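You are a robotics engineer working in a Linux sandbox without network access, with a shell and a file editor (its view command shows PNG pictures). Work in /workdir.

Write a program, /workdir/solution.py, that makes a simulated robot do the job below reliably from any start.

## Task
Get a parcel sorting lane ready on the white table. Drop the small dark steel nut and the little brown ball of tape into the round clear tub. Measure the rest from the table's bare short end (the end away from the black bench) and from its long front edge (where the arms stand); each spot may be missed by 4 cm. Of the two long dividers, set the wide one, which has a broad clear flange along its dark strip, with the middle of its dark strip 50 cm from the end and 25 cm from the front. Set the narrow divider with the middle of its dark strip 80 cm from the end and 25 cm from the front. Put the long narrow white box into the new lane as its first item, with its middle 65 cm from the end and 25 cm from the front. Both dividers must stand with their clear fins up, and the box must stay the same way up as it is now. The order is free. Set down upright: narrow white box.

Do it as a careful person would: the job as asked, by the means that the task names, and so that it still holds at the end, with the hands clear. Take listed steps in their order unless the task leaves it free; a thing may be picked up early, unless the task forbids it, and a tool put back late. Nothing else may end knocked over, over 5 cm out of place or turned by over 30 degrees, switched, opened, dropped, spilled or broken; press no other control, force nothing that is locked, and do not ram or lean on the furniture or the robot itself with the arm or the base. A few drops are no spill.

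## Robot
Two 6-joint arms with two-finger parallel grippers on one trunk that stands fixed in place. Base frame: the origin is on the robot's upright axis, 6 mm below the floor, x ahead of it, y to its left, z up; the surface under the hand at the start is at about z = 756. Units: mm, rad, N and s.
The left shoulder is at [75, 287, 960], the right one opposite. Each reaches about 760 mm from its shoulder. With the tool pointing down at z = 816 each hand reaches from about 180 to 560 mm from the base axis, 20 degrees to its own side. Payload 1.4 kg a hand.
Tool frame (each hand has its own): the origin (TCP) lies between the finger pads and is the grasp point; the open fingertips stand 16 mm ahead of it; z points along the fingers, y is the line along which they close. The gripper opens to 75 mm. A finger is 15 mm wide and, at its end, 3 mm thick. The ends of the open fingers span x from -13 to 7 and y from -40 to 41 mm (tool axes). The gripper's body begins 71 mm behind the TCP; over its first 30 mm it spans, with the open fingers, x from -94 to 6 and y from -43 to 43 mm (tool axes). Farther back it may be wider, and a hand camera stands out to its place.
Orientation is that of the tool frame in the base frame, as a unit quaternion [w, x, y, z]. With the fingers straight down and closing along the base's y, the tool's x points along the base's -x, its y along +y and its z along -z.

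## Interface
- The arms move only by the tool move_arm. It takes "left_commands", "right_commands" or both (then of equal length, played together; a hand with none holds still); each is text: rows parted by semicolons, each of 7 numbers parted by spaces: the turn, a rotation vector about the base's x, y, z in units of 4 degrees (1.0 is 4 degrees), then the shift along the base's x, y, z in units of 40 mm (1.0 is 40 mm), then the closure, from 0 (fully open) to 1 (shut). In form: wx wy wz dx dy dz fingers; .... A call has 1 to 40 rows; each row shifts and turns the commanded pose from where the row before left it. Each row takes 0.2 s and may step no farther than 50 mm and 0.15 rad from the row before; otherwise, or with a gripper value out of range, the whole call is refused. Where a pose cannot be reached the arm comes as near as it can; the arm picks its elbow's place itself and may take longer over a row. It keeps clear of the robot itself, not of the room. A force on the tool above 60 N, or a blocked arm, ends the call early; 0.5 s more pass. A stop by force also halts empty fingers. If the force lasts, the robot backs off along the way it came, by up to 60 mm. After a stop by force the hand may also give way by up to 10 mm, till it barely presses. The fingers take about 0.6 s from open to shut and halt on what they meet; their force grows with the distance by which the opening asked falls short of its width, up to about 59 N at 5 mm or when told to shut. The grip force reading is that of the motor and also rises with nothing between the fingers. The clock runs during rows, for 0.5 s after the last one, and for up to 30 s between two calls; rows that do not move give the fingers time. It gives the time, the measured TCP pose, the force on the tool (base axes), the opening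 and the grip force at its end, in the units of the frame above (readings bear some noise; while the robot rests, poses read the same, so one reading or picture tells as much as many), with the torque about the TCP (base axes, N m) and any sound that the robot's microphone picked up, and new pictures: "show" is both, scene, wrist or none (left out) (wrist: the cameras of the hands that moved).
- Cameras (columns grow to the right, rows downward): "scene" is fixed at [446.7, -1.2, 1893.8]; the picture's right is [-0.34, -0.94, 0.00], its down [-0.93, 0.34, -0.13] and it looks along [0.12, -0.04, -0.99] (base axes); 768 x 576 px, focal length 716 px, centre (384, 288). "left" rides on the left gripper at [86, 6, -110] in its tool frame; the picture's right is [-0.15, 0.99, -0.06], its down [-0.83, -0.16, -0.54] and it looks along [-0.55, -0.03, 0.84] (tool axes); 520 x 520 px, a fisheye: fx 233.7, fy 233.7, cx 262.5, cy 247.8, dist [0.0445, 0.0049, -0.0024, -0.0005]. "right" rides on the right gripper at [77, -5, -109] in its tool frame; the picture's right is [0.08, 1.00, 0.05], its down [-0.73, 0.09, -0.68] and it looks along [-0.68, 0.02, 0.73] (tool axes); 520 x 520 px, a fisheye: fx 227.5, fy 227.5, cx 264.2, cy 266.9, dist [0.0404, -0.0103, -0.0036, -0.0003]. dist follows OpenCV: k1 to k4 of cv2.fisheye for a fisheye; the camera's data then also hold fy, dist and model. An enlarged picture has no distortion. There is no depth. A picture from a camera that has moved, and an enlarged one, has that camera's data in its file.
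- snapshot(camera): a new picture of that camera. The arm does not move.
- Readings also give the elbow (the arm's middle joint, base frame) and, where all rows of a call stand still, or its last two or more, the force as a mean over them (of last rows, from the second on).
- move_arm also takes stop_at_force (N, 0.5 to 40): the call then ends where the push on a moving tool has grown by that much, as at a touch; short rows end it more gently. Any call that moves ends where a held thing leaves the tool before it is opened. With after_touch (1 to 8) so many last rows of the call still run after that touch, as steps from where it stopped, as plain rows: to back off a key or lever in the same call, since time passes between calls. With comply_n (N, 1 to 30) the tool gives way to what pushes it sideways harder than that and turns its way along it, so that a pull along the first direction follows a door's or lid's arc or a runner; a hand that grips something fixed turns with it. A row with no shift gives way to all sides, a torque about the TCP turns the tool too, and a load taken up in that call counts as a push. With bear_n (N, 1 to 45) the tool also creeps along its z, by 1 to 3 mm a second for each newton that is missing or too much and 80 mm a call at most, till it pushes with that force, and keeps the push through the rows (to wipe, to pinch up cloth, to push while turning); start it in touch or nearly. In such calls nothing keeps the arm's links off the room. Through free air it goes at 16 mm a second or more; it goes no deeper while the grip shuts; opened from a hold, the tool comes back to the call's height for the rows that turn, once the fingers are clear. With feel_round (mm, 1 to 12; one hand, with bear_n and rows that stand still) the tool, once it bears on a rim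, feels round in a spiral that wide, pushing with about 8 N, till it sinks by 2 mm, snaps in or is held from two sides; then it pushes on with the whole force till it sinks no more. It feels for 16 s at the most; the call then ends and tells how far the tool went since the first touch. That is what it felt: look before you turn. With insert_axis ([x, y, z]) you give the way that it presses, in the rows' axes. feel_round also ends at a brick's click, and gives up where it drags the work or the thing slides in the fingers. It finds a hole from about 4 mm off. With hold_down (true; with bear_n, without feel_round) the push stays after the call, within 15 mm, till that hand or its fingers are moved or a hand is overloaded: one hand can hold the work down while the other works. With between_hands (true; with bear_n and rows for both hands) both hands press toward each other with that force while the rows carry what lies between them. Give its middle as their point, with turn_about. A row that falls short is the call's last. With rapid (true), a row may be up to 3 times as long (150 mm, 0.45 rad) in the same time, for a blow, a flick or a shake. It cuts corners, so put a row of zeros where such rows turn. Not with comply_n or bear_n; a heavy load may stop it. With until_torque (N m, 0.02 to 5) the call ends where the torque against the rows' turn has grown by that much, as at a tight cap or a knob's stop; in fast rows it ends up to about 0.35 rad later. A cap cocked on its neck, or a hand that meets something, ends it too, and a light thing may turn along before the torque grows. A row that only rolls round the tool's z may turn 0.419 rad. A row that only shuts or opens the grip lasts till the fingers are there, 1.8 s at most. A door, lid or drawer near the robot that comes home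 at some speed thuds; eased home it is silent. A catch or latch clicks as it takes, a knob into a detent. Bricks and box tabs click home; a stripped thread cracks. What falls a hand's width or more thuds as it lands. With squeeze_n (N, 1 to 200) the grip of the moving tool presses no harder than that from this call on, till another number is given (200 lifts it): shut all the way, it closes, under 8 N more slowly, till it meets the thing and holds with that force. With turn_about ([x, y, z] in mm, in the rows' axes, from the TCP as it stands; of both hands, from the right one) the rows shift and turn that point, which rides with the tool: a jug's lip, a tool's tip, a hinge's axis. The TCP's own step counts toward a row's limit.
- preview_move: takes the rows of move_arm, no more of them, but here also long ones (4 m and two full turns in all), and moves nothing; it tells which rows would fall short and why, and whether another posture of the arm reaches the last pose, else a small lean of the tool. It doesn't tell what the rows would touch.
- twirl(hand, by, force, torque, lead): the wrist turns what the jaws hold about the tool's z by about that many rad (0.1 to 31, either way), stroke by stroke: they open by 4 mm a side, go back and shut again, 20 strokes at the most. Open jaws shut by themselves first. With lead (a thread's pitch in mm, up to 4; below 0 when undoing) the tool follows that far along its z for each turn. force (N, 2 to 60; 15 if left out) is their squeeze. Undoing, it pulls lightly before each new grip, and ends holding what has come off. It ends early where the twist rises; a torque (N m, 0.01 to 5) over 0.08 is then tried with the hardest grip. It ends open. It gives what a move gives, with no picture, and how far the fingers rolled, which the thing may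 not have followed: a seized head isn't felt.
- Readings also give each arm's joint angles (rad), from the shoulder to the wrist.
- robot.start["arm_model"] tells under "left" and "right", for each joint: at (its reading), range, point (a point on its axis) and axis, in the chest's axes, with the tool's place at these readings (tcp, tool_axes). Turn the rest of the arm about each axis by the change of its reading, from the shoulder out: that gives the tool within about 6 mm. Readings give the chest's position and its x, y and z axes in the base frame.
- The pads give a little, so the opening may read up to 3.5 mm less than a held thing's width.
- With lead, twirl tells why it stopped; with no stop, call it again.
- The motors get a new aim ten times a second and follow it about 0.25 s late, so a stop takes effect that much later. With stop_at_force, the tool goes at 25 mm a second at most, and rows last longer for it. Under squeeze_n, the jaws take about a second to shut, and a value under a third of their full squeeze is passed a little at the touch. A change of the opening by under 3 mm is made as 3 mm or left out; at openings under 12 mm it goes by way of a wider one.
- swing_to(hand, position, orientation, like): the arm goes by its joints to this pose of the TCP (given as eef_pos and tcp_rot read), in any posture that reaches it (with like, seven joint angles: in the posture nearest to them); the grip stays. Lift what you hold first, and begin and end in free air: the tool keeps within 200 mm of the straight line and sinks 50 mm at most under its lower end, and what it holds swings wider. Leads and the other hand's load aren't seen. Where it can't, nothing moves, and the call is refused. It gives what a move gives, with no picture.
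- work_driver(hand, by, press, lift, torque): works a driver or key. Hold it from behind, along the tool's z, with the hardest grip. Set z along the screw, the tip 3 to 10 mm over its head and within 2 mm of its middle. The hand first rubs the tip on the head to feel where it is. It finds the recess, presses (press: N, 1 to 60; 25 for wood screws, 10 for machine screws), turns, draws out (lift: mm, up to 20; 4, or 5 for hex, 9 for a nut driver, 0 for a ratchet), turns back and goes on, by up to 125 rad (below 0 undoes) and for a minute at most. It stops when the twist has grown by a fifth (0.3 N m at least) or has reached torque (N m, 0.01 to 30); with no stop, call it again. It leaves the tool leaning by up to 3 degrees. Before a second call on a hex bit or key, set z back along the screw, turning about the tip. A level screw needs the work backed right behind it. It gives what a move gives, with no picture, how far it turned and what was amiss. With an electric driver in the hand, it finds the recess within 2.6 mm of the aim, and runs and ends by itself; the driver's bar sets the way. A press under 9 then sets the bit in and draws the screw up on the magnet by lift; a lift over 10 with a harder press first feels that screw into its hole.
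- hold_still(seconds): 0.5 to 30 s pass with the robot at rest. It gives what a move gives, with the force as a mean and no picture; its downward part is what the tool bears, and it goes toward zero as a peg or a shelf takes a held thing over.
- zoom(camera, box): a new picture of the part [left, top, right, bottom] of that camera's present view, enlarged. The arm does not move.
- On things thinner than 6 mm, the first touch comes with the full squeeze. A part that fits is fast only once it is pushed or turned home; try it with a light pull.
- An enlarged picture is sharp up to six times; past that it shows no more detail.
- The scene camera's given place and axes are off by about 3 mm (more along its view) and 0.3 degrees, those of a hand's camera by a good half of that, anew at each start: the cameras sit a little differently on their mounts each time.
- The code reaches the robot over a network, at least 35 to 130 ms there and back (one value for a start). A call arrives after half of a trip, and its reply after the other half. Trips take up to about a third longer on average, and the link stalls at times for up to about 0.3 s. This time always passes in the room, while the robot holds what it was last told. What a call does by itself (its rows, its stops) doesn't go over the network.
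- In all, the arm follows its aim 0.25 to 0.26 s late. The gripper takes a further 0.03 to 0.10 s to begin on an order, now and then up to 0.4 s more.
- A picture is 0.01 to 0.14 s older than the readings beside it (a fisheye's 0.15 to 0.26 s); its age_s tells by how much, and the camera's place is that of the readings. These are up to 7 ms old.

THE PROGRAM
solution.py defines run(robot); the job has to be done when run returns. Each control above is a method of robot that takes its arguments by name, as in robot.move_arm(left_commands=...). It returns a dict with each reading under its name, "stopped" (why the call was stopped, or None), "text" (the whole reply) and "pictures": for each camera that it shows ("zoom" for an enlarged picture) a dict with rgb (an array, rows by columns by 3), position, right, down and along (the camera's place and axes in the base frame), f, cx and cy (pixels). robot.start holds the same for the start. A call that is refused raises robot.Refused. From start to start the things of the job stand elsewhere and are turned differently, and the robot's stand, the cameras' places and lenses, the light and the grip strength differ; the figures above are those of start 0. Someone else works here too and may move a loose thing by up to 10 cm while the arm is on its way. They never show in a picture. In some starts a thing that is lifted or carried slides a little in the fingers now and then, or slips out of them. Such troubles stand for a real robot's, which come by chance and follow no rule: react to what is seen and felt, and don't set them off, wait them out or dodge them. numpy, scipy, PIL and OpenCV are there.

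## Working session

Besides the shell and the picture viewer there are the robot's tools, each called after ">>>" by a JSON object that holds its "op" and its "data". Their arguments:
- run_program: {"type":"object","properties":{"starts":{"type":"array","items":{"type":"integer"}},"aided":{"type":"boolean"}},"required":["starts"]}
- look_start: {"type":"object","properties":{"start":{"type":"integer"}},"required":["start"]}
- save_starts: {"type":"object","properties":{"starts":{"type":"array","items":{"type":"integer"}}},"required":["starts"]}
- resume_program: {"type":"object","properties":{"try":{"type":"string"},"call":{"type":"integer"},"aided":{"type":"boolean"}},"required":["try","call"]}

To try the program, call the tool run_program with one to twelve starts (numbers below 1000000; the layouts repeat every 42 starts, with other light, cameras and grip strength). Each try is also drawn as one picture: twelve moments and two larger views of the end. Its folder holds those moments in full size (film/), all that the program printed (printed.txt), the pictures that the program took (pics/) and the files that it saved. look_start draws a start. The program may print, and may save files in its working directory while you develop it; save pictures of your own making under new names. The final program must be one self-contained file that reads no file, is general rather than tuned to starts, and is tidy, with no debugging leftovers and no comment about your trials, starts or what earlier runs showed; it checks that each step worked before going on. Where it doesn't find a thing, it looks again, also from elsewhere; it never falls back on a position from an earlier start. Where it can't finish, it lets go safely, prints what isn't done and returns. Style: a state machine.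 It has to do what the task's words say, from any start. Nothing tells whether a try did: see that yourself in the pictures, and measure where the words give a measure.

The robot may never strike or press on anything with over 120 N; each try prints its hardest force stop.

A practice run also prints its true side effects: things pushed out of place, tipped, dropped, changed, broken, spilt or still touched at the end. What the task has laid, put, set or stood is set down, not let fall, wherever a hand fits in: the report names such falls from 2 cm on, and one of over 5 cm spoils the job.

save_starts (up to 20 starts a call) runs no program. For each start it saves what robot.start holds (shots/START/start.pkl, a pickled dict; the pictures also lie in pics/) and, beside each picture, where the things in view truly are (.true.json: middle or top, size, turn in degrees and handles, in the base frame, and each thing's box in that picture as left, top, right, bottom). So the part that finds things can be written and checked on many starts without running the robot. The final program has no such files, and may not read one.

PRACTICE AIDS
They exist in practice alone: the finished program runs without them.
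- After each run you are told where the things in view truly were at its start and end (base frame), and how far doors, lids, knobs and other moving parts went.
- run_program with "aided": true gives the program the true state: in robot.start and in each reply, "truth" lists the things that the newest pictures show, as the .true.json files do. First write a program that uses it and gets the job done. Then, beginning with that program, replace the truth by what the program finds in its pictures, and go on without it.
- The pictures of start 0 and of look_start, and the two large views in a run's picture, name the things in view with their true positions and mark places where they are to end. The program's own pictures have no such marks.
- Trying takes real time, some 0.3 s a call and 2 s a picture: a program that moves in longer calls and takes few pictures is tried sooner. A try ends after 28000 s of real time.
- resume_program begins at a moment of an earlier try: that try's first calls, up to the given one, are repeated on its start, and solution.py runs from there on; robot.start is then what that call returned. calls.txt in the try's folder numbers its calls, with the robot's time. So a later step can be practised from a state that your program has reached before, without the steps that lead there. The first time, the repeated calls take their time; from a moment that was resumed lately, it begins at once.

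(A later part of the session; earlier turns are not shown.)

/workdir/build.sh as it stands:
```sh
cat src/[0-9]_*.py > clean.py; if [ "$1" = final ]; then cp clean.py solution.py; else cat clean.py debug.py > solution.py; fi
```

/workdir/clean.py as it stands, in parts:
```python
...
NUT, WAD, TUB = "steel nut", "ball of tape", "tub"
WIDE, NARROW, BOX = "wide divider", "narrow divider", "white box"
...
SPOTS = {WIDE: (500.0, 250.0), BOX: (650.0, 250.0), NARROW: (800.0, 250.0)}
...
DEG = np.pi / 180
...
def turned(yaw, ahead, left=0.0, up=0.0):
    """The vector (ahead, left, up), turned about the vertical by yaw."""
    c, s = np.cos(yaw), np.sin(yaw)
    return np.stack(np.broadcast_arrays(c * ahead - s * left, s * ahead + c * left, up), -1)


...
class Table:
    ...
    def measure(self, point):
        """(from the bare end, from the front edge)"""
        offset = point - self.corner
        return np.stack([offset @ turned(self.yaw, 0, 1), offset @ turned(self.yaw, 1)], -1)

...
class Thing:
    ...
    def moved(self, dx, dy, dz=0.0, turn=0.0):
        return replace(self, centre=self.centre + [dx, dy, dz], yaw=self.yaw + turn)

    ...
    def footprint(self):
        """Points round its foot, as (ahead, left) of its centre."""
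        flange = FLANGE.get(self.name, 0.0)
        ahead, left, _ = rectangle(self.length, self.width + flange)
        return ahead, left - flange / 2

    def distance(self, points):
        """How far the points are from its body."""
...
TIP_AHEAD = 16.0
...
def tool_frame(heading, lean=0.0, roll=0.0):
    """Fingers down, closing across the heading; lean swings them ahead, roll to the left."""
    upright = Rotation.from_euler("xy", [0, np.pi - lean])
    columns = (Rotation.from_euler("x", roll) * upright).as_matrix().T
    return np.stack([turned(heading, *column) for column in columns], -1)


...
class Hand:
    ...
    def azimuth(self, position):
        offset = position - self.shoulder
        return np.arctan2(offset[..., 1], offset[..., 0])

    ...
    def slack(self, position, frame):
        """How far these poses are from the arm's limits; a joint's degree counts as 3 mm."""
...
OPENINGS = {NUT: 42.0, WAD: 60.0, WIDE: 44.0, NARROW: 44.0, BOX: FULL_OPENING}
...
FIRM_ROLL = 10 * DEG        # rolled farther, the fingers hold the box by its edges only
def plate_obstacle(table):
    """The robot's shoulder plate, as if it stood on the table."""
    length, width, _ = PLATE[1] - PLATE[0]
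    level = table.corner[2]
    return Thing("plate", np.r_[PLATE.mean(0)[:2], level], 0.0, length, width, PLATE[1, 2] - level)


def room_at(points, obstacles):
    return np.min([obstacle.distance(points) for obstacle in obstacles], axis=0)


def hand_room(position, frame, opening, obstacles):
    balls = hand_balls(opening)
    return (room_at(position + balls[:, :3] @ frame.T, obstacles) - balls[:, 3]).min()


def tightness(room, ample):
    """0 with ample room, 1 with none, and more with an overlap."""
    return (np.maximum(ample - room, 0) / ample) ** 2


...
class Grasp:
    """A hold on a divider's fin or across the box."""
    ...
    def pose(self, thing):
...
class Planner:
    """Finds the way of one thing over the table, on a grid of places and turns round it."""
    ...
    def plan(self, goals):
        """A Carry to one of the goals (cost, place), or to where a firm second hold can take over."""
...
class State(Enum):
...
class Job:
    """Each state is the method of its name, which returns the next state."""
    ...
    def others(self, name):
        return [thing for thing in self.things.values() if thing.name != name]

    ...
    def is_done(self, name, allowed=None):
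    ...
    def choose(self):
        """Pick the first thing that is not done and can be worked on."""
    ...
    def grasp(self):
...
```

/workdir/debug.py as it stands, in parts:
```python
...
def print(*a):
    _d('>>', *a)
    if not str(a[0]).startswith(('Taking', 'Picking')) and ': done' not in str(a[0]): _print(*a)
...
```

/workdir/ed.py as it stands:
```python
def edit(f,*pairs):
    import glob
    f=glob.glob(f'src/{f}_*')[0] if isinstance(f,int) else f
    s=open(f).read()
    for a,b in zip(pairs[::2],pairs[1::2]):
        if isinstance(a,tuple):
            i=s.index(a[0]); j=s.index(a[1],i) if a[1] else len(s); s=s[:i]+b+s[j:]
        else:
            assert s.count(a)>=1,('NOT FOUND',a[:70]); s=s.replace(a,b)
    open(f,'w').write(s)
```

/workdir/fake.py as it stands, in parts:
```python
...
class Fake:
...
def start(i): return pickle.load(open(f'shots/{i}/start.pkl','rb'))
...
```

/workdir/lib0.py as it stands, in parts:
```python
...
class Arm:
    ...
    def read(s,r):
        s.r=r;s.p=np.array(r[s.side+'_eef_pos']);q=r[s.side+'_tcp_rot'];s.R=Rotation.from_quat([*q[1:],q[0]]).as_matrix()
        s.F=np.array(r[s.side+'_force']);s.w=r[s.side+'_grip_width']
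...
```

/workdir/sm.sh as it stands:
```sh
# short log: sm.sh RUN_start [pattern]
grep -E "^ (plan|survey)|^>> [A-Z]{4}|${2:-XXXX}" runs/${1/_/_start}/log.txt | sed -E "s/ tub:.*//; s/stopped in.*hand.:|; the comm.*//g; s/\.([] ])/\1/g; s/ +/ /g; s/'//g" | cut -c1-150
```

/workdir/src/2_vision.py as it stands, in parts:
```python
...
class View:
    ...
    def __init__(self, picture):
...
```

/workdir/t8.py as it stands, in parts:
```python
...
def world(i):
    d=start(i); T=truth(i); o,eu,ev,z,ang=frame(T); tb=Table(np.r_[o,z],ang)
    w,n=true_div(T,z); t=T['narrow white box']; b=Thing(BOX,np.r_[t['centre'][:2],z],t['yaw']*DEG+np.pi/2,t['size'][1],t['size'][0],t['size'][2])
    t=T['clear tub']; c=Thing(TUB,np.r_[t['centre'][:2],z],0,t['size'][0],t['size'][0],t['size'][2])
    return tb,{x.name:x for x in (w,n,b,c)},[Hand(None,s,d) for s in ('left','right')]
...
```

```bash
cd /workdir && python - <<'EOF'
from ed import edit
edit(2,'SHADOW_CONTRAST = 0.22','SHADOW_CONTRAST = 0.32')
edit(4,('def best_reach(','@dataclass(frozen=True)'),'''def repeats(frame, tried):
    """How many of the tried tool frames are much the same as this one."""
    return sum(np.trace(frame @ other.T) > 1 + 2 * np.cos(12 * DEG) for other in tried)


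def best_reach(hand, points, opening, obstacles, tried=()):
    """(cost, position, frame) of the easiest way to have the fingertips at one of the points."""
    options = []
    swings, leans = range(-90, 91, 15), range(0, 46, 5)
    for (rank, point), swing, lean in product(enumerate(points), swings, leans):
        frame = tool_frame(hand.azimuth(point) + swing * DEG, lean * DEG)
        position = point - frame @ [-1, 0, TIP_AHEAD - 3]
        cost = (0.04 * rank + abs(swing) / 500 + (lean / 45) ** 2 + 0.2 * repeats(frame, tried)
                + 1.5 * tightness(hand.slack(position, frame), 30)
                + 2 * tightness(hand_room(position, frame, opening, obstacles), 25))
        options.append((cost, position, frame))
    return min(options, key=lambda option: option[0])


''',
'''    def effort(self, thing):''','''    def is_firm(self):
        """Rolled or leant farther, the fingers hold by their corners only."""
        return abs(self.roll) < FIRM_ROLL and self.lean < FIRM_LEAN

    def effort(self, thing):''',
'FIRM_ROLL = 10 * DEG        # rolled farther, the fingers hold the box by its edges only','FIRM_ROLL, FIRM_LEAN = 10 * DEG, 30 * DEG',
('def all_grasps(','@dataclass\nclass Carry'),'''def all_grasps(hands, thing):
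    if thing.name == BOX:
        backs, rolls = (-20, 0, 20, 40, 65), (0, -8, 8, -15, 15, -22, 22)
    else:
        backs, rolls = (-80, -40, 0, 40, 80, 120), (0,)
    stances = [*product(backs[:-1] if thing.name == BOX else backs, (0, 15, 28)),
               *product(backs[-3:], (38, 46))]     # these reach farthest
    return [Grasp(hand, turn, back, lean * DEG, roll * DEG)
            for hand, turn, (back, lean), roll in product(hands, (0, np.pi), stances, rolls)]


''',
'''    def __init__(self, table, hands, thing, others, lift):
        self.table, self.thing, self.lift = table, thing, lift''','''    def __init__(self, table, hands, thing, others, lift, tried):
        self.table, self.thing, self.lift, self.tried = table, thing, lift, tried''',
'if abs(grasp.roll) < FIRM_ROLL]','if grasp.is_firm()]',
'cost = grasp.effort(self.thing)\n','cost = grasp.effort(self.thing) + 200 * repeats(grasp.pose(self.thing)[1], self.tried)\n')
edit(5,'''        self.searches = self.setbacks = 0
''','''        self.tried = {name: [] for name in self.tries}      # tool frames that got no hold
        self.searches = self.setbacks = 0
''',
'''                          self.others(self.name) + [plate_obstacle(self.table)])

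    def drop_pose''','''                          self.others(self.name) + [plate_obstacle(self.table)],
                          self.tried[self.name])

    def drop_pose''',
'''        return Planner(self.table, self.hands, thing, others, lift).plan(goals) if goals else None
''','''        if not goals:
            return None
        planner = Planner(self.table, self.hands, thing, others, lift, self.tried[thing.name])
        return planner.plan(goals)
''',
'''        self.hand.asked_opening = OPENINGS[self.name]
''','''        self.tried[self.name].append(frame)
        self.hand.asked_opening = OPENINGS[self.name]
''',
'''        self.hold = hand.position, hand.frame
''','''        self.tried[self.name].clear()
        self.hold = hand.position, hand.frame
''')
EOF
sh build.sh; cat > t21.py <<'EOF'
"""plan the big things through on true layouts, with optional random displacement"""
from t8 import *
from multiprocessing import Pool
def go(arg):
    i,seed=arg
    tb,W,H=world(i); tb.end_found=True
    j=Job(Fake(start(i))); j.table=tb; j.things=W; j.in_tub={NUT,WAD}; s=f'{i}'; t0=time.time()
    if seed:
        rng=np.random.default_rng(seed*100+i)
        for h in j.hands: h.wrist_errors=rng.uniform(-4,4,3)*DEG
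        for _ in range(200):
            n=rng.choice([BOX,BOX,WIDE,NARROW,TUB]); t=W[n].moved(*turned(rng.uniform(0,6.3),rng.uniform(60,100)),turn=rng.uniform(-.3,.3))
            P=t.point(*t.footprint()); m=tb.measure(P)
            if room_at(P,j.others(n)).min()>3 and m[:,1].min()>-10 and all(t.distance(o.point(*o.footprint())).min()>0 for o in j.others(n)): W[n]=t; s+=f' {n[:2]}{tb.measure(t.centre).round()}'; break
    while j.choose() is State.GRASP:
        g=j.plan.grasp; j.things[j.name]=j.plan.places[-1]
        s+=f' |{j.name[:2]} {g.hand.side[0]}{g.back}/{g.lean/DEG:.0f}'+(f'/{g.roll/DEG:.0f}' if g.roll else '')+('H' if j.plan.lifts.max()>30 else '')
    return s+' '+' '.join('FAIL:'+n for n in SPOTS if not j.is_done(n))+f' {time.time()-t0:.0f}s'
if __name__=='__main__':
    with Pool() as p:
        for s in p.imap(go,[(i,int(sys.argv[1])) for i in (map(int,sys.argv[2:]) if sys.argv[2:] else range(42))]): print(s,flush=True)
EOF
nproc; time python t21.py 0 29 30 33 34 35 36 37 38 39 41 7 10
```

```text
2
29 |wi r0/28 |wh l20/46 |wh r0/0 |na l80/28  3s
30 |wi r120/28 |wh l0/28 |na l40/28  1s
33 |wi r40/28 |na l40/15 |wh l0/15 |na l40/15  4s
34 |wi r0/15 |na l0/15 |wh l0/15 |na l0/15  3s
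35 |wi r80/28 |wh l0/28 |na l0/15  1s
36 |wi r0/15 |na l40/15 |wh l0/28 |na l40/15  4s
37 |wi r40/28 |wh l0/15 |na l0/0  1s
38 |wi r0/28 |na l0/28 |wh l0/28 |na l0/28  2s
39 |wi r0/15 |wh l0/15 |na l0/15  1s
41 |wi r0/15 |na l0/28 |wh l0/28 |na l40/28  4s
7 |wi r40/28 |wh l0/0/-22 |wh l0/28 |na l40/15  3s
10 |wi r120/28 |wh l40/28/8 |na l40/28  1s
real	0m15.027s
user	0m27.789s
sys	0m1.548s
```

```bash
cd /workdir && (python t21.py 1; python t21.py 2; python t21.py 3) > a.log; grep -E "FAIL|H |/46|/38" a.log; grep -c . a.log
```

```text
0 wi[772. 430.] |wi l80/38 |wi r0/0 |wh l20/28 |na l0/28  2s
7 wh[1021.  509.] |wi r40/28 |na l40/15 FAIL:white box 21s
16 wh[1055.  313.] |wi l40/38 |wi r0/0 |wh l20/28 |na l40/28  2s
20 wh[1017.  534.] |wi r120/28 |wh l40/46/22 |wh l0/28 |na l0/15  2s
26 wh[1046.  479.] |wi r40/28 |na l0/28 |wh l20/46 |wh r0/0 |na l0/28  4s
32 wh[1068.  344.] |wi l0/0H |wi r-40/15 |na l0/28 |wh l0/28 |na l40/15  5s
6 wh[996. 507.] |wi r40/28 |na l0/28 |wh l20/46 |wh l0/28 |na l0/28  4s
16 tu[302. 437.] |wi l40/38 |wi r0/0 |wh l20/28 |na l40/28  2s
20 wh[1008.  528.] |wi r120/28 |wh l40/46/15 |wh l0/28 |na l0/15  2s
29 wi[657. 409.] |wi r80/28 |wh l20/46 |wh r0/0 |na l80/28  3s
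126
```

>>> {"op": "run_program", "data": {"starts": [27,29,30,33,34,35,36,37,38,39,41]}}

```text
start 27: the program ran to its end; ended at 375 s after 232 calls; force stops 0; side effects: none; picture: runs/015_start27/film.png
truly, at the start (base frame, mm): steel nut middle [595.0, -88.0, 761.0], turned -52.0 degrees; clear tub middle [600.0, -308.0, 794.0], turned -85.0 degrees; tape wad middle [639.0, -32.0, 767.0], turned 92.0 degrees; wide lane divider middle [625.0, 108.0, 781.0], turned -88.0 degrees; third lane top [534.0, -169.0, 758.0], turned -84.0 degrees; narrow white box middle [525.0, 417.0, 801.0], turned 155.0 degrees; second lane edge top [449.0, -37.0, 758.0], turned -84.0 degrees; lane divider middle [546.0, 233.0, 781.0], turned -84.0 degrees; second lane top [542.0, 114.0, 758.0], turned -84.0 degrees
truly, at the end (base frame, mm): steel nut middle [593.0, -287.0, 765.0], turned -54.0 degrees; clear tub middle [600.0, -308.0, 794.0], turned -85.0 degrees; tape wad middle [573.0, -333.0, 767.0], turned -106.0 degrees; wide lane divider middle [480.0, -183.0, 781.0], turned -84.0 degrees; third lane top [534.0, -169.0, 758.0], turned -84.0 degrees; narrow white box middle [463.0, -9.0, 801.0], turned 96.0 degrees; second lane edge top [449.0, -37.0, 758.0], turned -84.0 degrees; lane divider middle [444.0, 142.0, 781.0], turned -84.0 degrees; second lane top [542.0, 114.0, 758.0], turned -84.0 degrees
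wide [498. 249.]-0 narro[802. 250.]-0 white[647. 250.]-0 tub[334. 355.]-7 tub:['ball of tape', 'steel nut'] [1, 1, 2, 1, 1] cpu 25

start 29: the program ran to its end; ended at 366 s after 212 calls; force stops 0; side effects: none; picture: runs/015_start29/film.png
truly, at the start (base frame, mm): steel nut middle [617.0, -224.0, 757.0], turned 87.0 degrees; clear tub middle [663.0, -486.0, 793.0], turned -96.0 degrees; tape wad middle [495.0, -395.0, 762.0], turned -138.0 degrees; wide lane divider middle [573.0, -88.0, 776.0], turned 73.0 degrees; third lane top [503.0, -308.0, 753.0], turned -96.0 degrees; narrow white box middle [714.0, 249.0, 796.0], turned -65.0 degrees; second lane edge top [448.0, -162.0, 753.0], turned -96.0 degrees; lane divider middle [642.0, 78.0, 776.0], turned -96.0 degrees; second lane top [571.0, -34.0, 753.0], turned -96.0 degrees
truly, at the end (base frame, mm): clear tub middle [663.0, -486.0, 793.0], turned -96.0 degrees; tape wad middle [654.0, -446.0, 765.0], turned -168.0 degrees; wide lane divider middle [464.0, -249.0, 776.0], turned 84.0 degrees; third lane top [503.0, -308.0, 753.0], turned -96.0 degrees; narrow white box middle [468.0, -134.0, 796.0], turned -96.0 degrees; second lane edge top [448.0, -162.0, 753.0], turned -96.0 degrees; lane divider middle [484.0, 11.0, 776.0], turned -96.0 degrees; second lane top [571.0, -34.0, 753.0], turned -96.0 degrees
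wide [505. 259.]180 narro[798. 252.]-0 white[648. 251.]-0 tub[316. 483.]6 tub:['ball of tape', 'steel nut'] [1, 1, 1, 2, 1] cpu 27

start 30: the program ran to its end; ended at 520 s after 333 calls; force stops 0; side effects: none; picture: runs/015_start30/film.png
truly, at the start (base frame, mm): steel nut middle [659.0, -153.0, 750.0], turned 156.0 degrees; clear tub middle [602.0, -449.0, 784.0], turned 123.0 degrees; tape wad middle [536.0, -65.0, 756.0], turned 54.0 degrees; wide lane divider middle [618.0, 64.0, 771.0], turned -87.0 degrees; third lane top [523.0, -246.0, 747.0], turned -88.0 degrees; narrow white box middle [533.0, 349.0, 787.0], turned 30.0 degrees; second lane edge top [448.0, -108.0, 747.0], turned -88.0 degrees; lane divider middle [614.0, 156.0, 771.0], turned -88.0 degrees; second lane top [553.0, 36.0, 747.0], turned -88.0 degrees
truly, at the end (base frame, mm): steel nut middle [620.0, -466.0, 754.0], turned 31.0 degrees; clear tub middle [602.0, -449.0, 784.0], turned 123.0 degrees; tape wad middle [575.0, -413.0, 760.0], turned 106.0 degrees; wide lane divider middle [470.0, -250.0, 771.0], turned -88.0 degrees; third lane top [523.0, -246.0, 747.0], turned -88.0 degrees; narrow white box middle [467.0, -67.0, 787.0], turned 92.0 degrees; second lane edge top [448.0, -108.0, 747.0], turned -88.0 degrees; lane divider middle [465.0, 80.0, 771.0], turned -88.0 degrees; second lane top [553.0, 36.0, 747.0], turned -88.0 degrees
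DROP: the right arm was stopped: stopped in row 5 (right hand): the held thing left the tool; the commanded pose is now the measured one
PINCH: the fingers, 0.2 mm apart, do not hold the ball of tape
GRASP: the fingers came down on something
GRASP: the fingers came down on something
GRASP: the fingers came down on something
SET_DOWN: there is nothing to rest on
RECOVER: there is nothing to rest on
wide [502. 252.]0 narro[806. 257.]-0 white[655. 255.]-180 tub[271. 376.]-2 tub:['ball of tape', 'steel nut'] [1, 3, 1, 5, 1] cpu 34

start 33: the program ran to its end; ended at 369 s after 239 calls; force stops 0; side effects: none; picture: runs/015_start33/film.png
truly, at the start (base frame, mm): steel nut middle [466.0, -108.0, 748.0], turned -26.0 degrees; clear tub middle [534.0, -284.0, 781.0], turned 10.0 degrees; tape wad middle [317.0, -6.0, 754.0], turned 121.0 degrees; wide lane divider middle [422.0, 137.0, 768.0], turned -86.0 degrees; third lane top [546.0, -126.0, 744.0], turned -85.0 degrees; narrow white box middle [352.0, 371.0, 786.0], turned -73.0 degrees; second lane edge top [464.0, 7.0, 744.0], turned -85.0 degrees; lane divider middle [378.0, 259.0, 768.0], turned -85.0 degrees; second lane top [561.0, 157.0, 744.0], turned -85.0 degrees
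truly, at the end (base frame, mm): steel nut middle [540.0, -288.0, 752.0], turned -50.0 degrees; clear tub middle [534.0, -284.0, 781.0], turned 10.0 degrees; tape wad middle [562.0, -288.0, 755.0], turned 70.0 degrees; wide lane divider middle [500.0, -133.0, 768.0], turned -85.0 degrees; third lane top [546.0, -126.0, 744.0], turned -85.0 degrees; narrow white box middle [482.0, 42.0, 786.0], turned -85.0 degrees; lane divider middle [474.0, 203.0, 768.0], turned -86.0 degrees; second lane top [561.0, 157.0, 744.0], turned -85.0 degrees
wide [499. 255.]0 narro[810. 260.]-1 tub[320. 277.]-5 white[648. 253.]-0 tub:['ball of tape', 'steel nut'] [1, 1, 1, 3, 1] cpu 29

start 34: the program ran to its end; ended at 384 s after 261 calls; force stops 1, the hardest at 86 N; side effects: none; picture: runs/015_start34/film.png
truly, at the start (base frame, mm): steel nut middle [598.0, -176.0, 754.0], turned 178.0 degrees; clear tub middle [493.0, -356.0, 786.0], turned -121.0 degrees; tape wad middle [355.0, -185.0, 760.0], turned 70.0 degrees; wide lane divider middle [389.0, 52.0, 774.0], turned -76.0 degrees; third lane top [480.0, -168.0, 750.0], turned -87.0 degrees; narrow white box middle [411.0, 400.0, 794.0], turned -142.0 degrees; second lane edge top [402.0, -32.0, 750.0], turned -87.0 degrees; lane divider middle [436.0, 228.0, 774.0], turned -87.0 degrees; second lane top [505.0, 114.0, 750.0], turned -87.0 degrees
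truly, at the end (base frame, mm): steel nut middle [477.0, -359.0, 760.0], turned 92.0 degrees; clear tub middle [493.0, -356.0, 786.0], turned -121.0 degrees; tape wad middle [478.0, -393.0, 760.0], turned 72.0 degrees; wide lane divider middle [423.0, -170.0, 774.0], turned -86.0 degrees; third lane top [480.0, -168.0, 750.0], turned -87.0 degrees; narrow white box middle [417.0, 4.0, 794.0], turned -86.0 degrees; lane divider middle [409.0, 143.0, 774.0], turned -87.0 degrees; second lane top [505.0, 114.0, 750.0], turned -87.0 degrees
SET_DOWN: the left arm was stopped: stopped in row 1 (left hand): the force on the tool passed its limit at 86 N (the readings are from after the stop); the commanded pose is now the measured one
wide [509. 247.]1 narro[799. 251.]0 white[656. 250.]-179 tub[293. 310.]-3 tub:['ball of tape', 'steel nut'] [1, 1, 1, 2, 2] cpu 27

start 35: the program ran to its end; ended at 296 s after 182 calls; force stops 0; side effects: none; picture: runs/015_start35/film.png
truly, at the start (base frame, mm): steel nut middle [627.0, -179.0, 754.0], turned 60.0 degrees; clear tub middle [634.0, -422.0, 791.0], turned 106.0 degrees; tape wad middle [497.0, -258.0, 760.0], turned 123.0 degrees; wide lane divider middle [595.0, 26.0, 774.0], turned 81.0 degrees; third lane top [501.0, -227.0, 751.0], turned -85.0 degrees; narrow white box middle [501.0, 300.0, 796.0], turned 86.0 degrees; second lane edge top [420.0, -93.0, 751.0], turned -85.0 degrees; lane divider middle [537.0, 174.0, 774.0], turned -87.0 degrees; second lane top [519.0, 55.0, 751.0], turned -85.0 degrees
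truly, at the end (base frame, mm): steel nut middle [663.0, -409.0, 758.0], turned 42.0 degrees; clear tub middle [634.0, -422.0, 791.0], turned 106.0 degrees; tape wad middle [595.0, -446.0, 763.0], turned 165.0 degrees; wide lane divider middle [452.0, -177.0, 774.0], turned 96.0 degrees; third lane top [501.0, -227.0, 751.0], turned -85.0 degrees; narrow white box middle [444.0, -70.0, 796.0], turned 95.0 degrees; lane divider middle [422.0, 82.0, 774.0], turned -85.0 degrees; second lane top [519.0, 55.0, 751.0], turned -85.0 degrees
wide [508. 259.]-179 narro[799. 250.]0 white[643. 258.]-180 tub[272. 422.]-5 tub:['ball of tape', 'steel nut'] [1, 1, 1, 1, 1] cpu 23

start 36: the program ran to its end; ended at 336 s after 206 calls; force stops 0; side effects: none; picture: runs/015_start36/film.png
truly, at the start (base frame, mm): steel nut middle [432.0, -367.0, 746.0], turned -74.0 degrees; clear tub middle [481.0, -522.0, 783.0], turned -118.0 degrees; tape wad middle [465.0, -226.0, 751.0], turned -143.0 degrees; wide lane divider middle [375.0, 74.0, 766.0], turned -86.0 degrees; third lane top [514.0, -225.0, 742.0], turned -87.0 degrees; narrow white box middle [354.0, 353.0, 787.0], turned 65.0 degrees; second lane edge top [436.0, -89.0, 742.0], turned -87.0 degrees; lane divider middle [370.0, 166.0, 766.0], turned -87.0 degrees; second lane top [538.0, 57.0, 742.0], turned -87.0 degrees
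truly, at the end (base frame, mm): steel nut middle [475.0, -523.0, 750.0], turned -103.0 degrees; clear tub middle [481.0, -522.0, 783.0], turned -118.0 degrees; tape wad middle [484.0, -535.0, 756.0], turned 74.0 degrees; wide lane divider middle [462.0, -227.0, 766.0], turned -87.0 degrees; third lane top [514.0, -225.0, 742.0], turned -87.0 degrees; narrow white box middle [456.0, -38.0, 787.0], turned 93.0 degrees; second lane edge top [436.0, -89.0, 742.0], turned -87.0 degrees; lane divider middle [444.0, 98.0, 766.0], turned -87.0 degrees; second lane top [538.0, 57.0, 742.0], turned -87.0 degrees
wide [504. 250.]0 narro[803. 251.]-0 white[666. 253.]180 tub[181. 252.]-3 tub:['ball of tape', 'steel nut'] [1, 1, 1, 2, 1] cpu 26

start 37: the program ran to its end; ended at 306 s after 172 calls; force stops 0; side effects: none; picture: runs/015_start37/film.png
truly, at the start (base frame, mm): clear tub middle [571.0, -467.0, 781.0], turned 132.0 degrees; tape wad middle [355.0, -105.0, 753.0], turned -153.0 degrees; wide lane divider middle [501.0, 116.0, 768.0], turned -83.0 degrees; third lane top [500.0, -192.0, 745.0], turned -83.0 degrees; narrow white box middle [484.0, 340.0, 791.0], turned -112.0 degrees; second lane edge top [414.0, -62.0, 745.0], turned -83.0 degrees; lane divider middle [490.0, 207.0, 768.0], turned -83.0 degrees; second lane top [507.0, 90.0, 745.0], turned -83.0 degrees
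truly, at the end (base frame, mm): steel nut middle [685.0, -489.0, 752.0], turned 95.0 degrees; clear tub middle [642.0, -466.0, 781.0], turned 132.0 degrees; tape wad middle [659.0, -514.0, 757.0], turned -138.0 degrees; wide lane divider middle [457.0, -198.0, 768.0], turned -84.0 degrees; third lane top [500.0, -192.0, 745.0], turned -83.0 degrees; narrow white box middle [419.0, -38.0, 791.0], turned -83.0 degrees; second lane edge top [414.0, -62.0, 745.0], turned -83.0 degrees; lane divider middle [410.0, 122.0, 768.0], turned -82.0 degrees; second lane top [507.0, 90.0, 745.0], turned -83.0 degrees; parcel middle [385.0, 746.0, 790.0], turned -82.0 degrees
wide [502. 260.]-0 narro[801. 250.]1 white[640. 239.]-179 tub[188. 411.]-7 tub:['ball of tape', 'steel nut'] [1, 1, 1, 1, 1] cpu 24

start 38: the program ran to its end; ended at 327 s after 205 calls; force stops 0; side effects: none; picture: runs/015_start38/film.png
truly, at the start (base frame, mm): steel nut middle [508.0, -209.0, 762.0], turned -87.0 degrees; clear tub middle [614.0, -450.0, 798.0], turned -18.0 degrees; tape wad middle [443.0, -292.0, 768.0], turned 38.0 degrees; wide lane divider middle [488.0, 53.0, 782.0], turned 90.0 degrees; third lane top [560.0, -189.0, 759.0], turned -85.0 degrees; narrow white box middle [553.0, 363.0, 800.0], turned 101.0 degrees; second lane edge top [479.0, -55.0, 759.0], turned -85.0 degrees; lane divider middle [493.0, 205.0, 782.0], turned -86.0 degrees; second lane top [577.0, 93.0, 759.0], turned -85.0 degrees
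truly, at the end (base frame, mm): steel nut middle [604.0, -491.0, 766.0], turned 120.0 degrees; clear tub middle [614.0, -450.0, 798.0], turned -18.0 degrees; tape wad middle [635.0, -411.0, 774.0], turned -106.0 degrees; wide lane divider middle [508.0, -143.0, 782.0], turned 94.0 degrees; third lane top [560.0, -189.0, 759.0], turned -85.0 degrees; narrow white box middle [494.0, -22.0, 800.0], turned 94.0 degrees; lane divider middle [484.0, 122.0, 782.0], turned -86.0 degrees; second lane top [577.0, 93.0, 759.0], turned -85.0 degrees
wide [502. 256.]180 narro[800. 253.]-0 white[653. 252.]-0 tub[214. 338.]-4 tub:['ball of tape', 'steel nut'] [1, 1, 1, 2, 1] cpu 26

start 39: the program ran to its end; ended at 305 s after 181 calls; force stops 0; side effects: none; picture: runs/015_start39/film.png
truly, at the start (base frame, mm): clear tub middle [597.0, -448.0, 790.0], turned -114.0 degrees; tape wad middle [467.0, -228.0, 761.0], turned -52.0 degrees; wide lane divider middle [473.0, 5.0, 774.0], turned -84.0 degrees; third lane top [487.0, -221.0, 750.0], turned -87.0 degrees; narrow white box middle [528.0, 335.0, 796.0], turned -41.0 degrees; second lane edge top [409.0, -85.0, 750.0], turned -87.0 degrees; lane divider middle [560.0, 178.0, 774.0], turned -84.0 degrees; second lane top [511.0, 61.0, 750.0], turned -87.0 degrees
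truly, at the end (base frame, mm): steel nut middle [512.0, -478.0, 758.0], turned -19.0 degrees; clear tub middle [516.0, -452.0, 790.0], turned -114.0 degrees; tape wad middle [536.0, -423.0, 764.0], turned 47.0 degrees; wide lane divider middle [440.0, -226.0, 774.0], turned -87.0 degrees; third lane top [487.0, -221.0, 750.0], turned -87.0 degrees; narrow white box middle [428.0, -36.0, 796.0], turned -86.0 degrees; second lane edge top [409.0, -85.0, 750.0], turned -87.0 degrees; lane divider middle [418.0, 104.0, 774.0], turned -87.0 degrees; second lane top [511.0, 61.0, 750.0], turned -87.0 degrees
Looking for the table's bare end
GRASP: the white box is not where it was
wide [496. 256.]0 narro[803. 253.]0 white[661. 254.]0 tub[238. 320.]-3 tub:['ball of tape', 'steel nut'] [1, 1, 2, 1, 1] cpu 24

start 41: the program ran to its end; ended at 336 s after 203 calls; force stops 0; side effects: none; picture: runs/015_start41/film.png
truly, at the start (base frame, mm): clear tub middle [532.0, -450.0, 790.0], turned -46.0 degrees; tape wad middle [400.0, -103.0, 764.0], turned 167.0 degrees; wide lane divider middle [384.0, 70.0, 778.0], turned -88.0 degrees; third lane top [537.0, -232.0, 755.0], turned -89.0 degrees; narrow white box middle [480.0, 320.0, 794.0], turned 19.0 degrees; second lane edge top [464.0, -94.0, 755.0], turned -89.0 degrees; lane divider middle [381.0, 162.0, 778.0], turned -89.0 degrees; second lane top [570.0, 49.0, 755.0], turned -89.0 degrees
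truly, at the end (base frame, mm): steel nut middle [558.0, -456.0, 762.0], turned -60.0 degrees; clear tub middle [532.0, -450.0, 790.0], turned -46.0 degrees; tape wad middle [552.0, -435.0, 766.0], turned -37.0 degrees; wide lane divider middle [487.0, -237.0, 778.0], turned -89.0 degrees; third lane top [537.0, -232.0, 755.0], turned -89.0 degrees; narrow white box middle [480.0, -64.0, 794.0], turned 91.0 degrees; lane divider middle [479.0, 85.0, 778.0], turned -89.0 degrees; second lane top [570.0, 49.0, 755.0], turned -89.0 degrees
wide [500. 253.]-0 narro[798. 253.]0 white[646. 250.]180 tub[262. 292.]-1 tub:['ball of tape', 'steel nut'] [1, 1, 1, 2, 1] cpu 28
```

```bash
cd /workdir && bash sm.sh 015_34; grep -n "SET_DOWN" -B22 -A16 runs/015_start34/log.txt | cut -c1-150 | sed -E 's/ +/ /g'
```

```text
 survey 47.5 wide [734 222]10 narro[883 283]-0 white[1055 265]125 tub[293 310]-3 ball [468 181]-3 steel[465 423]-3
 survey 105.7 wide [734 222]10 narro[883 283]-0 white[1055 265]125 tub[293 310]-3 ball [468 181]-3
 survey 149.8 wide [734 222]10 narro[883 283]-0 white[1055 265]125 tub[293 310]-3
 plan wide divider right turn 0 back 0 lean 15 roll 0 n 18 to [500 250] lift 20.844089005937604 22.0
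 survey 195.1 wide [509 247]1 narro[883 283]-0 white[1055 265]125 tub[293 310]-3
 plan narrow divider left turn 0 back 0 lean 15 roll 0 n 9 to [875 390] lift 22.0 22.0
 survey 241.9 wide [509 247]1 narro[872 422]0 white[1055 265]125 tub[293 310]-3
 plan white box left turn 3 back 0 lean 0 roll 0 n 31 to [650 250] lift 22.0 22.0
 survey 304.6 wide [509 247]1 narro[872 422]0 white[656 250]-179 tub[293 310]-3
 plan narrow divider left turn 0 back 0 lean 15 roll 0 n 13 to [800 250] lift 22.0 22.0
 survey 346.6 wide [509 247]1 narro[806 232]1 white[656 250]-179 tub[293 310]-3
 plan narrow divider left turn 0 back 0 lean 0 roll 0 n 3 to [800 250] lift 22.0 22.0
 survey 384.3 wide [509 247]1 narro[799 251]0 white[656 250]-179 tub[293 310]-3
134- follow l 8 [419.4 202.6 936.3] err [-2.1 -1.9 1.4] [-0.5 0.2 -0.1] w 44.0 F [-4.1 2. -0.4] 
135- follow l 1 [419.4 202.6 833.3] err [ 4.5 -2. 4.3] [-0.1 -1. 0.3] w 44.0 F [-0.6 0.4 1.9] 
136- follow l 1 [419.4 202.6 833.3] err [ 1. 0.1 -0.9] [0.2 0. 0.5] w 44.0 F [-0.8 0. 1.4] 
137- close narrow divider (([ 0.5, -3.4, 0.3]), (0.2), (51.9)) ['24/25', '24/25', '24/25'] [v18]
138- follow l 1 [423. 202.7 820.3] err [-1.2 1. 0.2] [ 0.4 0.3 -0.1] w 44.0 F [-0.1 0.7 1.4] 
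139- close narrow divider (([ 0.4, -1.6, 0. ]), (-0.3), (51.9)) ['25/25', '25/25', '25/25'] [v19]
140- follow l 1 [426.3 202.9 807.6] err [-0.6 1.1 -0.4] [ 0. -0.2 0.2] w 44.0 F [-0.6 0.7 0.9] 
141- follow l 1 [429.9 203.1 794.2] err [-3.3 0.6 -2.4] [0.2 0.3 0.1] w 44.0 F [-3.3 1. 1.1] 
142- follow l 1 [434.1 203.3 778.3] err [-0.2 -0.6 0.5] [-0. 0.4 0.1] w 44.0 F [-4.3 0.8 1.6] 
143- follow l 1 [434.1 203.3 778.3] err [ 3. -1.9 1. ] [-0.1 -0.4 -0. ] w 44.0 F [-2.3 0.3 1.1] 
144- fingers 0 -> 2.7 60.1 [438. 202.2 778.8]
145- follow l 1 [438. 202.2 800.8] err [ -9.5 2.2 -13.6] [ 0.6 2. -0.2] w 2.7 F [-0.5 0.9 -4.2] 
146- follow l 1 [438. 202.2 800.8] err [ 0.5 -0.2 -0.2] [0.2 0.4 0. ] w 2.7 F [-0.6 -1.5 -5.5] 
147- follow l 5 [518.7 190.2 800.8] err [ 5.8 -2.2 12.5] [-0.8 -2.3 0.3] w 2.2 F [-5.5 0.7 -1. ] 
148- follow l 2 [545.9 199.4 800.8] err [ 5. -5.3 11.6] [-0.6 -1.5 -0.1] w 2.2 F [-5.4 -0.4 2. ] 
149- follow l 1 [545.9 199.4 800.8] err [ 6.4 -3.6 10.9] [-0.5 -1.3 -0.1] w 2.2 F [-1.9 -0.4 6.8] 
150- follow l 1 [545.9 199.4 800.8] err [ 6.3 -3.4 10.2] [-0.7 -1.5 -0. ] w 2.2 F [ 1.5 -1.3 9.2] 
151- follow l 1 [545.9 199.4 800.8] err [ 5.9 -3.1 9.5] [-0.7 -1.7 -0. ] w 2.2 F [-5.9 -0.7 11.9] 
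152- follow l 1 [545.9 199.4 774.8] err [ 8.1 -2.9 32.3] [-0.4 -1.7 -0. ] w 2.2 F [-7.7 0.6 22.9] 
153- nudge -5.0 [554.1 196.4 806.8] F [-10.1 -0.5 23.9]
154- nudge -5.0 [557. 196.7 806.7] F [-6.7 -0.5 25.5]
155- nudge 10.600000000000023 [556.9 196.6 807.4] F [-4.8 -0.9 23. ]
156:>> SET_DOWN: the left arm was stopped: stopped in row 1 (left hand): the force on the tool passed its limit at 86 N (the readings are from after t
157- fingers 0 -> 2.7 60.6 [549.7 200.2 772. ]
158- nudge -5.0 [549.7 200.2 771.6] F [-0.7 -0.1 1.7]
159- nudge -5.0 [549.6 200.2 771.1] F [-1.3 -1.2 2.8]
160- nudge 10.099999999999909 [549.6 200.4 772. ] F [-1.3 0.6 0.7]
161- fingers 44.0 -> 44.3 0.1 [549.6 200.4 772. ]
162- follow l 1 [542. 199.9 799.5] err [-1.1 1.5 -9. ] [ 0.1 0.8 -0.2] w 44.3 F [ 5.7 -0.9 -1.1] 
163- follow l 1 [530.2 199. 842. ] err [-1.2 1.8 -2.1] [0.1 0.5 0. ] w 44.3 F [ 4.5 -0.7 -1.5] 
164- follow l 1 [529.8 195.8 956.3] err [ 0.2 -0.5 14.4] [-0.3 -2. 0.3] w 44.3 F [-3.5 1.5 -0.3] 
165- follow l 8 [ 56.7 535. 956.3] err [-0.6 2.4 -7. ] [-1.1 1. 0.4] w 44.3 F [-0.2 2.6 2.3] 
166- again narrow divider [32.5 -1.2 0. ] ['44/53'] [v20]
167- survey 241.9 wide [509. 247.]1 narro[872. 422.]0 white[1055. 265.]125 tub[293. 310.]-3 tub:['ball of tape', 'steel nut']
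168- plan white box left turn 3 back 0 lean 0 roll 0 n 31 to [650. 250.] lift 22.0 22.0
169->> Taking the white box with the left hand.
170- follow l 8 [407.1 403.6 936.3] err [-1.3 -2.8 1.8] [-0.2 0.1 0.4] w 75.1 F [-5.1 -1.1 -0.8] 
171- again narrow divider [-17.8 -0.9 0. ] ['61/63'] [v21]
172- follow l 1 [407.1 403.6 872.3] err [ 4.3 -0.5 4. ] [ 0.2 -0.6 -0.2] w 75.1 F [-0.2 0.3 2.3] 
```

```bash
cd /workdir && bash sm.sh 015_30 | tail -16; grep -n "GRASP: the fingers came" -m1 -B20 runs/015_start30/log.txt | cut -c1-150 | sed -E 's/ +/ /g';  grep -n "SET_DOWN" -B24 -A5 runs/015_start30/log.txt | cut -c1-150 | sed -E 's/ +/ /g'
```

```text
 plan white box left turn 3 back 0 lean 28 roll 0 n 37 to [650 250] lift 22.0 22.0
>> GRASP: the fingers came down on something
 survey 304.2 wide [502 252]0 narro[877 409]-0 white[1061 333]119 tub[271 376]-2
 plan white box left turn 3 back 20 lean 15 roll 0 n 36 to [650 250] lift 22.0 22.0
>> GRASP: the fingers came down on something
 survey 330.6 wide [502 252]0 narro[877 409]-0 white[1060 332]119 tub[271 376]-2
 plan white box left turn 3 back 0 lean 28 roll 0 n 37 to [650 250] lift 22.0 22.0
>> GRASP: the fingers came down on something
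 survey 356.9 wide [502 252]0 narro[877 409]-0 white[1060 331]120 tub[271 376]-2
 plan white box left turn 3 back 20 lean 15 roll 0 n 36 to [650 250] lift 22.0 22.0
>> RECOVER: there is nothing to rest on
 survey 433.1 wide [502 252]0 narro[877 409]-0 white[671 252]178 tub[271 376]-2
 plan white box right turn 3 back 0 lean 15 roll 0 n 3 to [650 250] lift 22.0 22.0
 survey 475.4 wide [502 253]0 narro[877 409]-0 white[655 255]180 tub[271 376]-2
 plan narrow divider left turn 0 back 0 lean 28 roll 0 n 12 to [800 250] lift 22.0 22.0
 survey 520.0 wide [502 252]0 narro[806 257]-0 white[655 255]-180 tub[271 376]-2
172- nudge 12.899999999999977 [ 362. -270.6 777.7] F [ 1.2 -0.5 -3.1]
173- fingers 44.0 -> 44.3 0.1 [ 360.7 -270.4 778.6]
174- follow r 1 [ 344.1 -271.2 806.1] err [ 2.9 -0. 1.8] [ 0.1 -0.4 0. ] w 44.3 F [ 2.3 -1.1 -0.7] 
175- follow r 1 [ 318.5 -272.4 848.6] err [-2.1 -1.1 -2.3] [-0. 0.6 -0. ] w 44.3 F [ 2.7 -2. -3.1] 
176- follow r 1 [ 316.1 -272.1 957.2] err [-1. 0.2 -0.9] [-0. 0.4 0.1] w 44.3 F [ 0.1 -1.8 -2.5] 
177- follow r 8 [ 68.2 -534.9 957.2] err [1.3 1.8 1.7] [-0.9 0.4 -0.3] w 44.3 F [ 1.1 5. -3. ] 
178- survey 275.1 wide [502. 252.]0 narro[877. 409.]-0 white[1064. 335.]119 tub[271. 376.]-2 tub:['ball of tape', 'steel nut']
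179- plan white box left turn 3 back 0 lean 28 roll 0 n 37 to [650. 250.] lift 22.0 22.0
180->> Taking the white box with the left hand.
181- follow l 8 [513. 362.3 937.2] err [-2.2 1.4 1.6] [ 0.4 -0.2 0.4] w 75.0 F [-6.4 -2.8 -1.7] 
182- follow l 1 [513. 362.3 873.2] err [2.4 0.9 4.9] [-0. -0.2 -0. ] w 75.0 F [0.4 0.4 2.2] 
183- follow l 1 [513. 362.3 873.2] err [-0.7 -0.3 -3.2] [-0.1 0.3 -0.2] w 75.0 F [1.8 0.9 2.1] 
184- close white box (([ 1.4, 8.5, -3.5]), (-1.0), (60.4)) ['96/98', '96/98', '86/98'] [v23]
185- follow l 1 [516.9 356.6 856.6] err [-3. -1.8 -1. ] [-0. 0.4 0.3] w 75.0 F [-4.4 -0.6 0. ] 
186- follow l 1 [516.9 356.6 856.6] err [ 1.5 -1. 0.7] [-0.1 -0.3 -0. ] w 75.0 F [-3.3 -0.4 0.7] 
187- close white box (([-0. , 1. , -0.4]), (0.1), (61.0)) ['96/98', '97/98', '96/98'] [v24]
188- follow l 1 [520. 351.1 844.3] err [3. 2.9 3.2] [ 0.1 -0.9 -0.3] w 75.0 F [0.3 0.1 1.7] 
189- follow l 1 [522.6 346.5 834.5] err [0.4 5. 9.2] [ 0.1 -0.4 0.5] w 75.0 F [-2.1 2. 5. ] 
190- follow l 1 [523.6 344.8 830.7] err [ 0.6 5.8 11.6] [ 0.3 -0.4 0.9] w 75.0 F [-7.9 1.3 8.1] 
191- follow l 1 [524. 344.2 829.3] err [ 1.3 4.5 12.1] [ 0.6 -0.5 0.7] w 75.0 F [-5. 4.2 13.3] 
192:>> GRASP: the fingers came down on something
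251- follow l 5 [369.9 313.9 835.5] err [1.7 1.9 4.1] [-0.1 0.1 -0.1] w 62.1 F [ 4.4 0.6 -2.7] 
252- follow l 5 [339.1 233.1 835.5] err [-4.1 1.9 0.8] [ 0.3 -0.1 0.1] w 62.1 F [-1.2 1.3 -2.1] 
253- follow l 5 [338.1 153.2 835.5] err [-0.4 1.3 1.6] [ 0.5 -0.2 -0.5] w 62.1 F [-3.4 1. -2.1] 
254- follow l 5 [331.8 69.6 835.5] err [2. 0.6 1.8] [ 0.8 -0.2 0.4] w 62.1 F [-3.2 2.6 -1.2] 
255- follow l 5 [408.4 -15. 835.5] err [-0.9 0.3 1.5] [ 0.3 -0.2 -0.2] w 62.1 F [-4.1 4.5 -0.7] 
256- follow l 4 [439.9 -79.6 835.5] err [ 4.7 -1.8 1.1] [ 0.3 -0.7 -0.1] w 62.1 F [-10.5 10.8 -1.6] 
257- follow l 1 [439.9 -79.6 835.5] err [ 4.5 -2.2 1.6] [-0.1 -1.1 -0. ] w 62.1 F [ 6.8 -5.1 1.7] 
258- follow l 1 [439.9 -79.6 835.5] err [ 3.5 -2. 1.6] [-0.3 -1.2 -0.1] w 62.1 F [ 6.6 -4.8 2. ] 
259- follow l 1 [439.9 -79.6 809.5] err [ 3.4 -2.4 25.1] [-0.8 -1.4 0. ] w 62.1 F [ 2. -1.3 9.1] 
260- nudge -5.0 [443.4 -82.1 834.3] F [ 3.9 -3.5 9.7]
261- nudge -5.0 [442.8 -82.4 833.6] F [-4.8 4.1 9.8]
262- nudge -5.0 [443.2 -82.1 833.4] F [-0.7 0.3 12. ]
263- nudge -5.0 [443.6 -82.3 829.8] F [-4.7 4.4 11.3]
264- nudge -5.0 [443.4 -82.7 829.6] F [-0.1 1.2 12.1]
265- nudge -5.0 [443.6 -83.4 828. ] F [-1.9 0.3 13.5]
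266- nudge -5.0 [444.4 -83.6 823.7] F [-0.1 1.8 13.3]
267- nudge -5.0 [444.5 -84.2 821.6] F [-2. 1.8 14.6]
268- nudge -5.0 [445.6 -84.8 815.4] F [-2.7 2.7 14.8]
269- nudge -5.0 [446. -84.7 814. ] F [-1.4 2.1 15.2]
270- nudge -5.0 [446.7 -85.6 807.8] F [-2.6 3.4 14.8]
271- nudge -5.0 [447.5 -86.3 803.6] F [-3.8 3.5 15.2]
272- nudge -5.0 [448.5 -86.8 796.4] F [-4.4 3.4 14.2]
273- nudge -5.0 [449.4 -87.9 790.5] F [-1.9 1.2 14. ]
274- nudge -5.0 [449.2 -88.9 787. ] F [ 0.1 0.8 14. ]
275:>> SET_DOWN: there is nothing to rest on
276- fingers 0 -> 62.3 9.9 [449.7 -88.4 786.8]
277->> RECOVER: there is nothing to rest on
278- fingers 75.0 -> 75.0 0.0 [447.1 -88.8 769.3]
279- follow l 1 [439.1 -88.1 796.8] err [ 0.6 3.7 -25.9] [0.4 0.6 0.5] w 75.0 F [ 6.4 -4.2 2.7] 
280- follow l 1 [426.7 -87.1 839.3] err [-14.6 9.1 -21. ] [ 2.9 3.5 -0. ] w 75.0 F [ 9.2 -8. -1.2] 
```

```bash
cd /workdir && cat > t22.py <<'EOF'
import re,glob,sys,numpy as np
num=lambda s:[float(x) for x in re.findall(r'-?\d+\.?\d*(?:e[-+]\d+)?',s)]
free=[];ends=[];early=[];air=[]
for f in sorted(glob.glob(f'runs/{sys.argv[1]}_*/log.txt')):
    L=open(f).read().split('\n'); seq=[]; prev=None
    for l in L:
        if l.startswith('   follow'):
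            n=num(l[11:]); prev=(n[3]+n[6],n[13],n[3],n[10])
            if n[3]>900: air.append(n[13])
        elif l.startswith('   nudge'):
            n=num(l)
            if n[0]<0: seq.append((n[3],n[6]))
            elif seq:
                zs=[prev[:2]]+seq; zf=zs[-1][0]
                free+=[(F,f[5:16]) for z,F in zs if z>zf+4]
                ends.append((n[6],zs[-1][1],round(zf-prev[2],1),prev[3],f[5:16])); seq=[]
print('air',np.percentile(air,[0,1,50,99,100]))
print('free',[x for x in sorted(free)[::-1] if 'start30' not in x[1]][:14])
print('after',sorted(ends)[::-1][:14]); print('peak',np.percentile([e[1] for e in ends],[0,10,50,90,100]),np.percentile([e[0] for e in ends],[0,10,50,90,100]))
print('high',sorted(ends,key=lambda e:-e[2])[:12])
EOF
python t22.py '01[2345]'
```

```text
air [-5.9 -4.3 -0.6  2.4  3.8]
free [(22.9, '015_start34'), (8.5, '012_start4/'), (5.4, '012_start4/'), (4.4, '015_start33'), (4.3, '015_start37'), (4.0, '013_start6/'), (3.9, '013_start10'), (3.5, '014_start17'), (3.4, '015_start38'), (3.2, '012_start2/'), (2.9, '015_start33'), (2.8, '015_start34'), (2.8, '013_start13'), (2.7, '015_start39')]
after [(23.0, 25.5, 31.9, 2.2, '015_start34'), (17.3, 20.0, 31.7, 2.0, '014_start17'), (10.7, 17.0, 27.0, 2.4, '013_start6/'), (9.7, 14.1, 25.8, 2.4, '014_start25'), (9.2, 23.1, 3.1, 59.4, '013_start13'), (8.0, 13.0, 3.0, 2.4, '012_start2/'), (7.9, 19.4, 27.2, 2.1, '012_start3/'), (7.7, 11.5, 2.6, 2.6, '012_start9/'), (7.3, 12.6, 22.5, 2.6, '014_start20'), (7.2, 10.9, 2.2, 2.4, '015_start33'), (6.9, 13.3, -3.1, 2.4, '015_start33'), (6.6, 10.5, 2.5, 2.6, '015_start38'), (6.5, 12.2, 11.3, 42.0, '012_start3/'), (6.4, 12.2, 3.5, 2.4, '014_start29')]
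peak [ 1.6   4.5   7.65 12.07 31.  ] [-4.   -0.9   2.65  5.34 23.  ]
high [(23.0, 25.5, 31.9, 2.2, '015_start34'), (17.3, 20.0, 31.7, 2.0, '014_start17'), (7.9, 19.4, 27.2, 2.1, '012_start3/'), (10.7, 17.0, 27.0, 2.4, '013_start6/'), (9.7, 14.1, 25.8, 2.4, '014_start25'), (7.3, 12.6, 22.5, 2.6, '014_start20'), (5.8, 11.4, 18.9, 2.4, '013_start14'), (0.7, 10.3, 16.2, 58.8, '012_start2/'), (-0.6, 9.2, 15.7, 60.8, '015_start34'), (3.9, 11.8, 13.1, 57.6, '013_start8/'), (1.2, 9.2, 11.6, 2.7, '012_start3/'), (-1.5, 4.1, 11.4, 69.7, '013_start10')]
```

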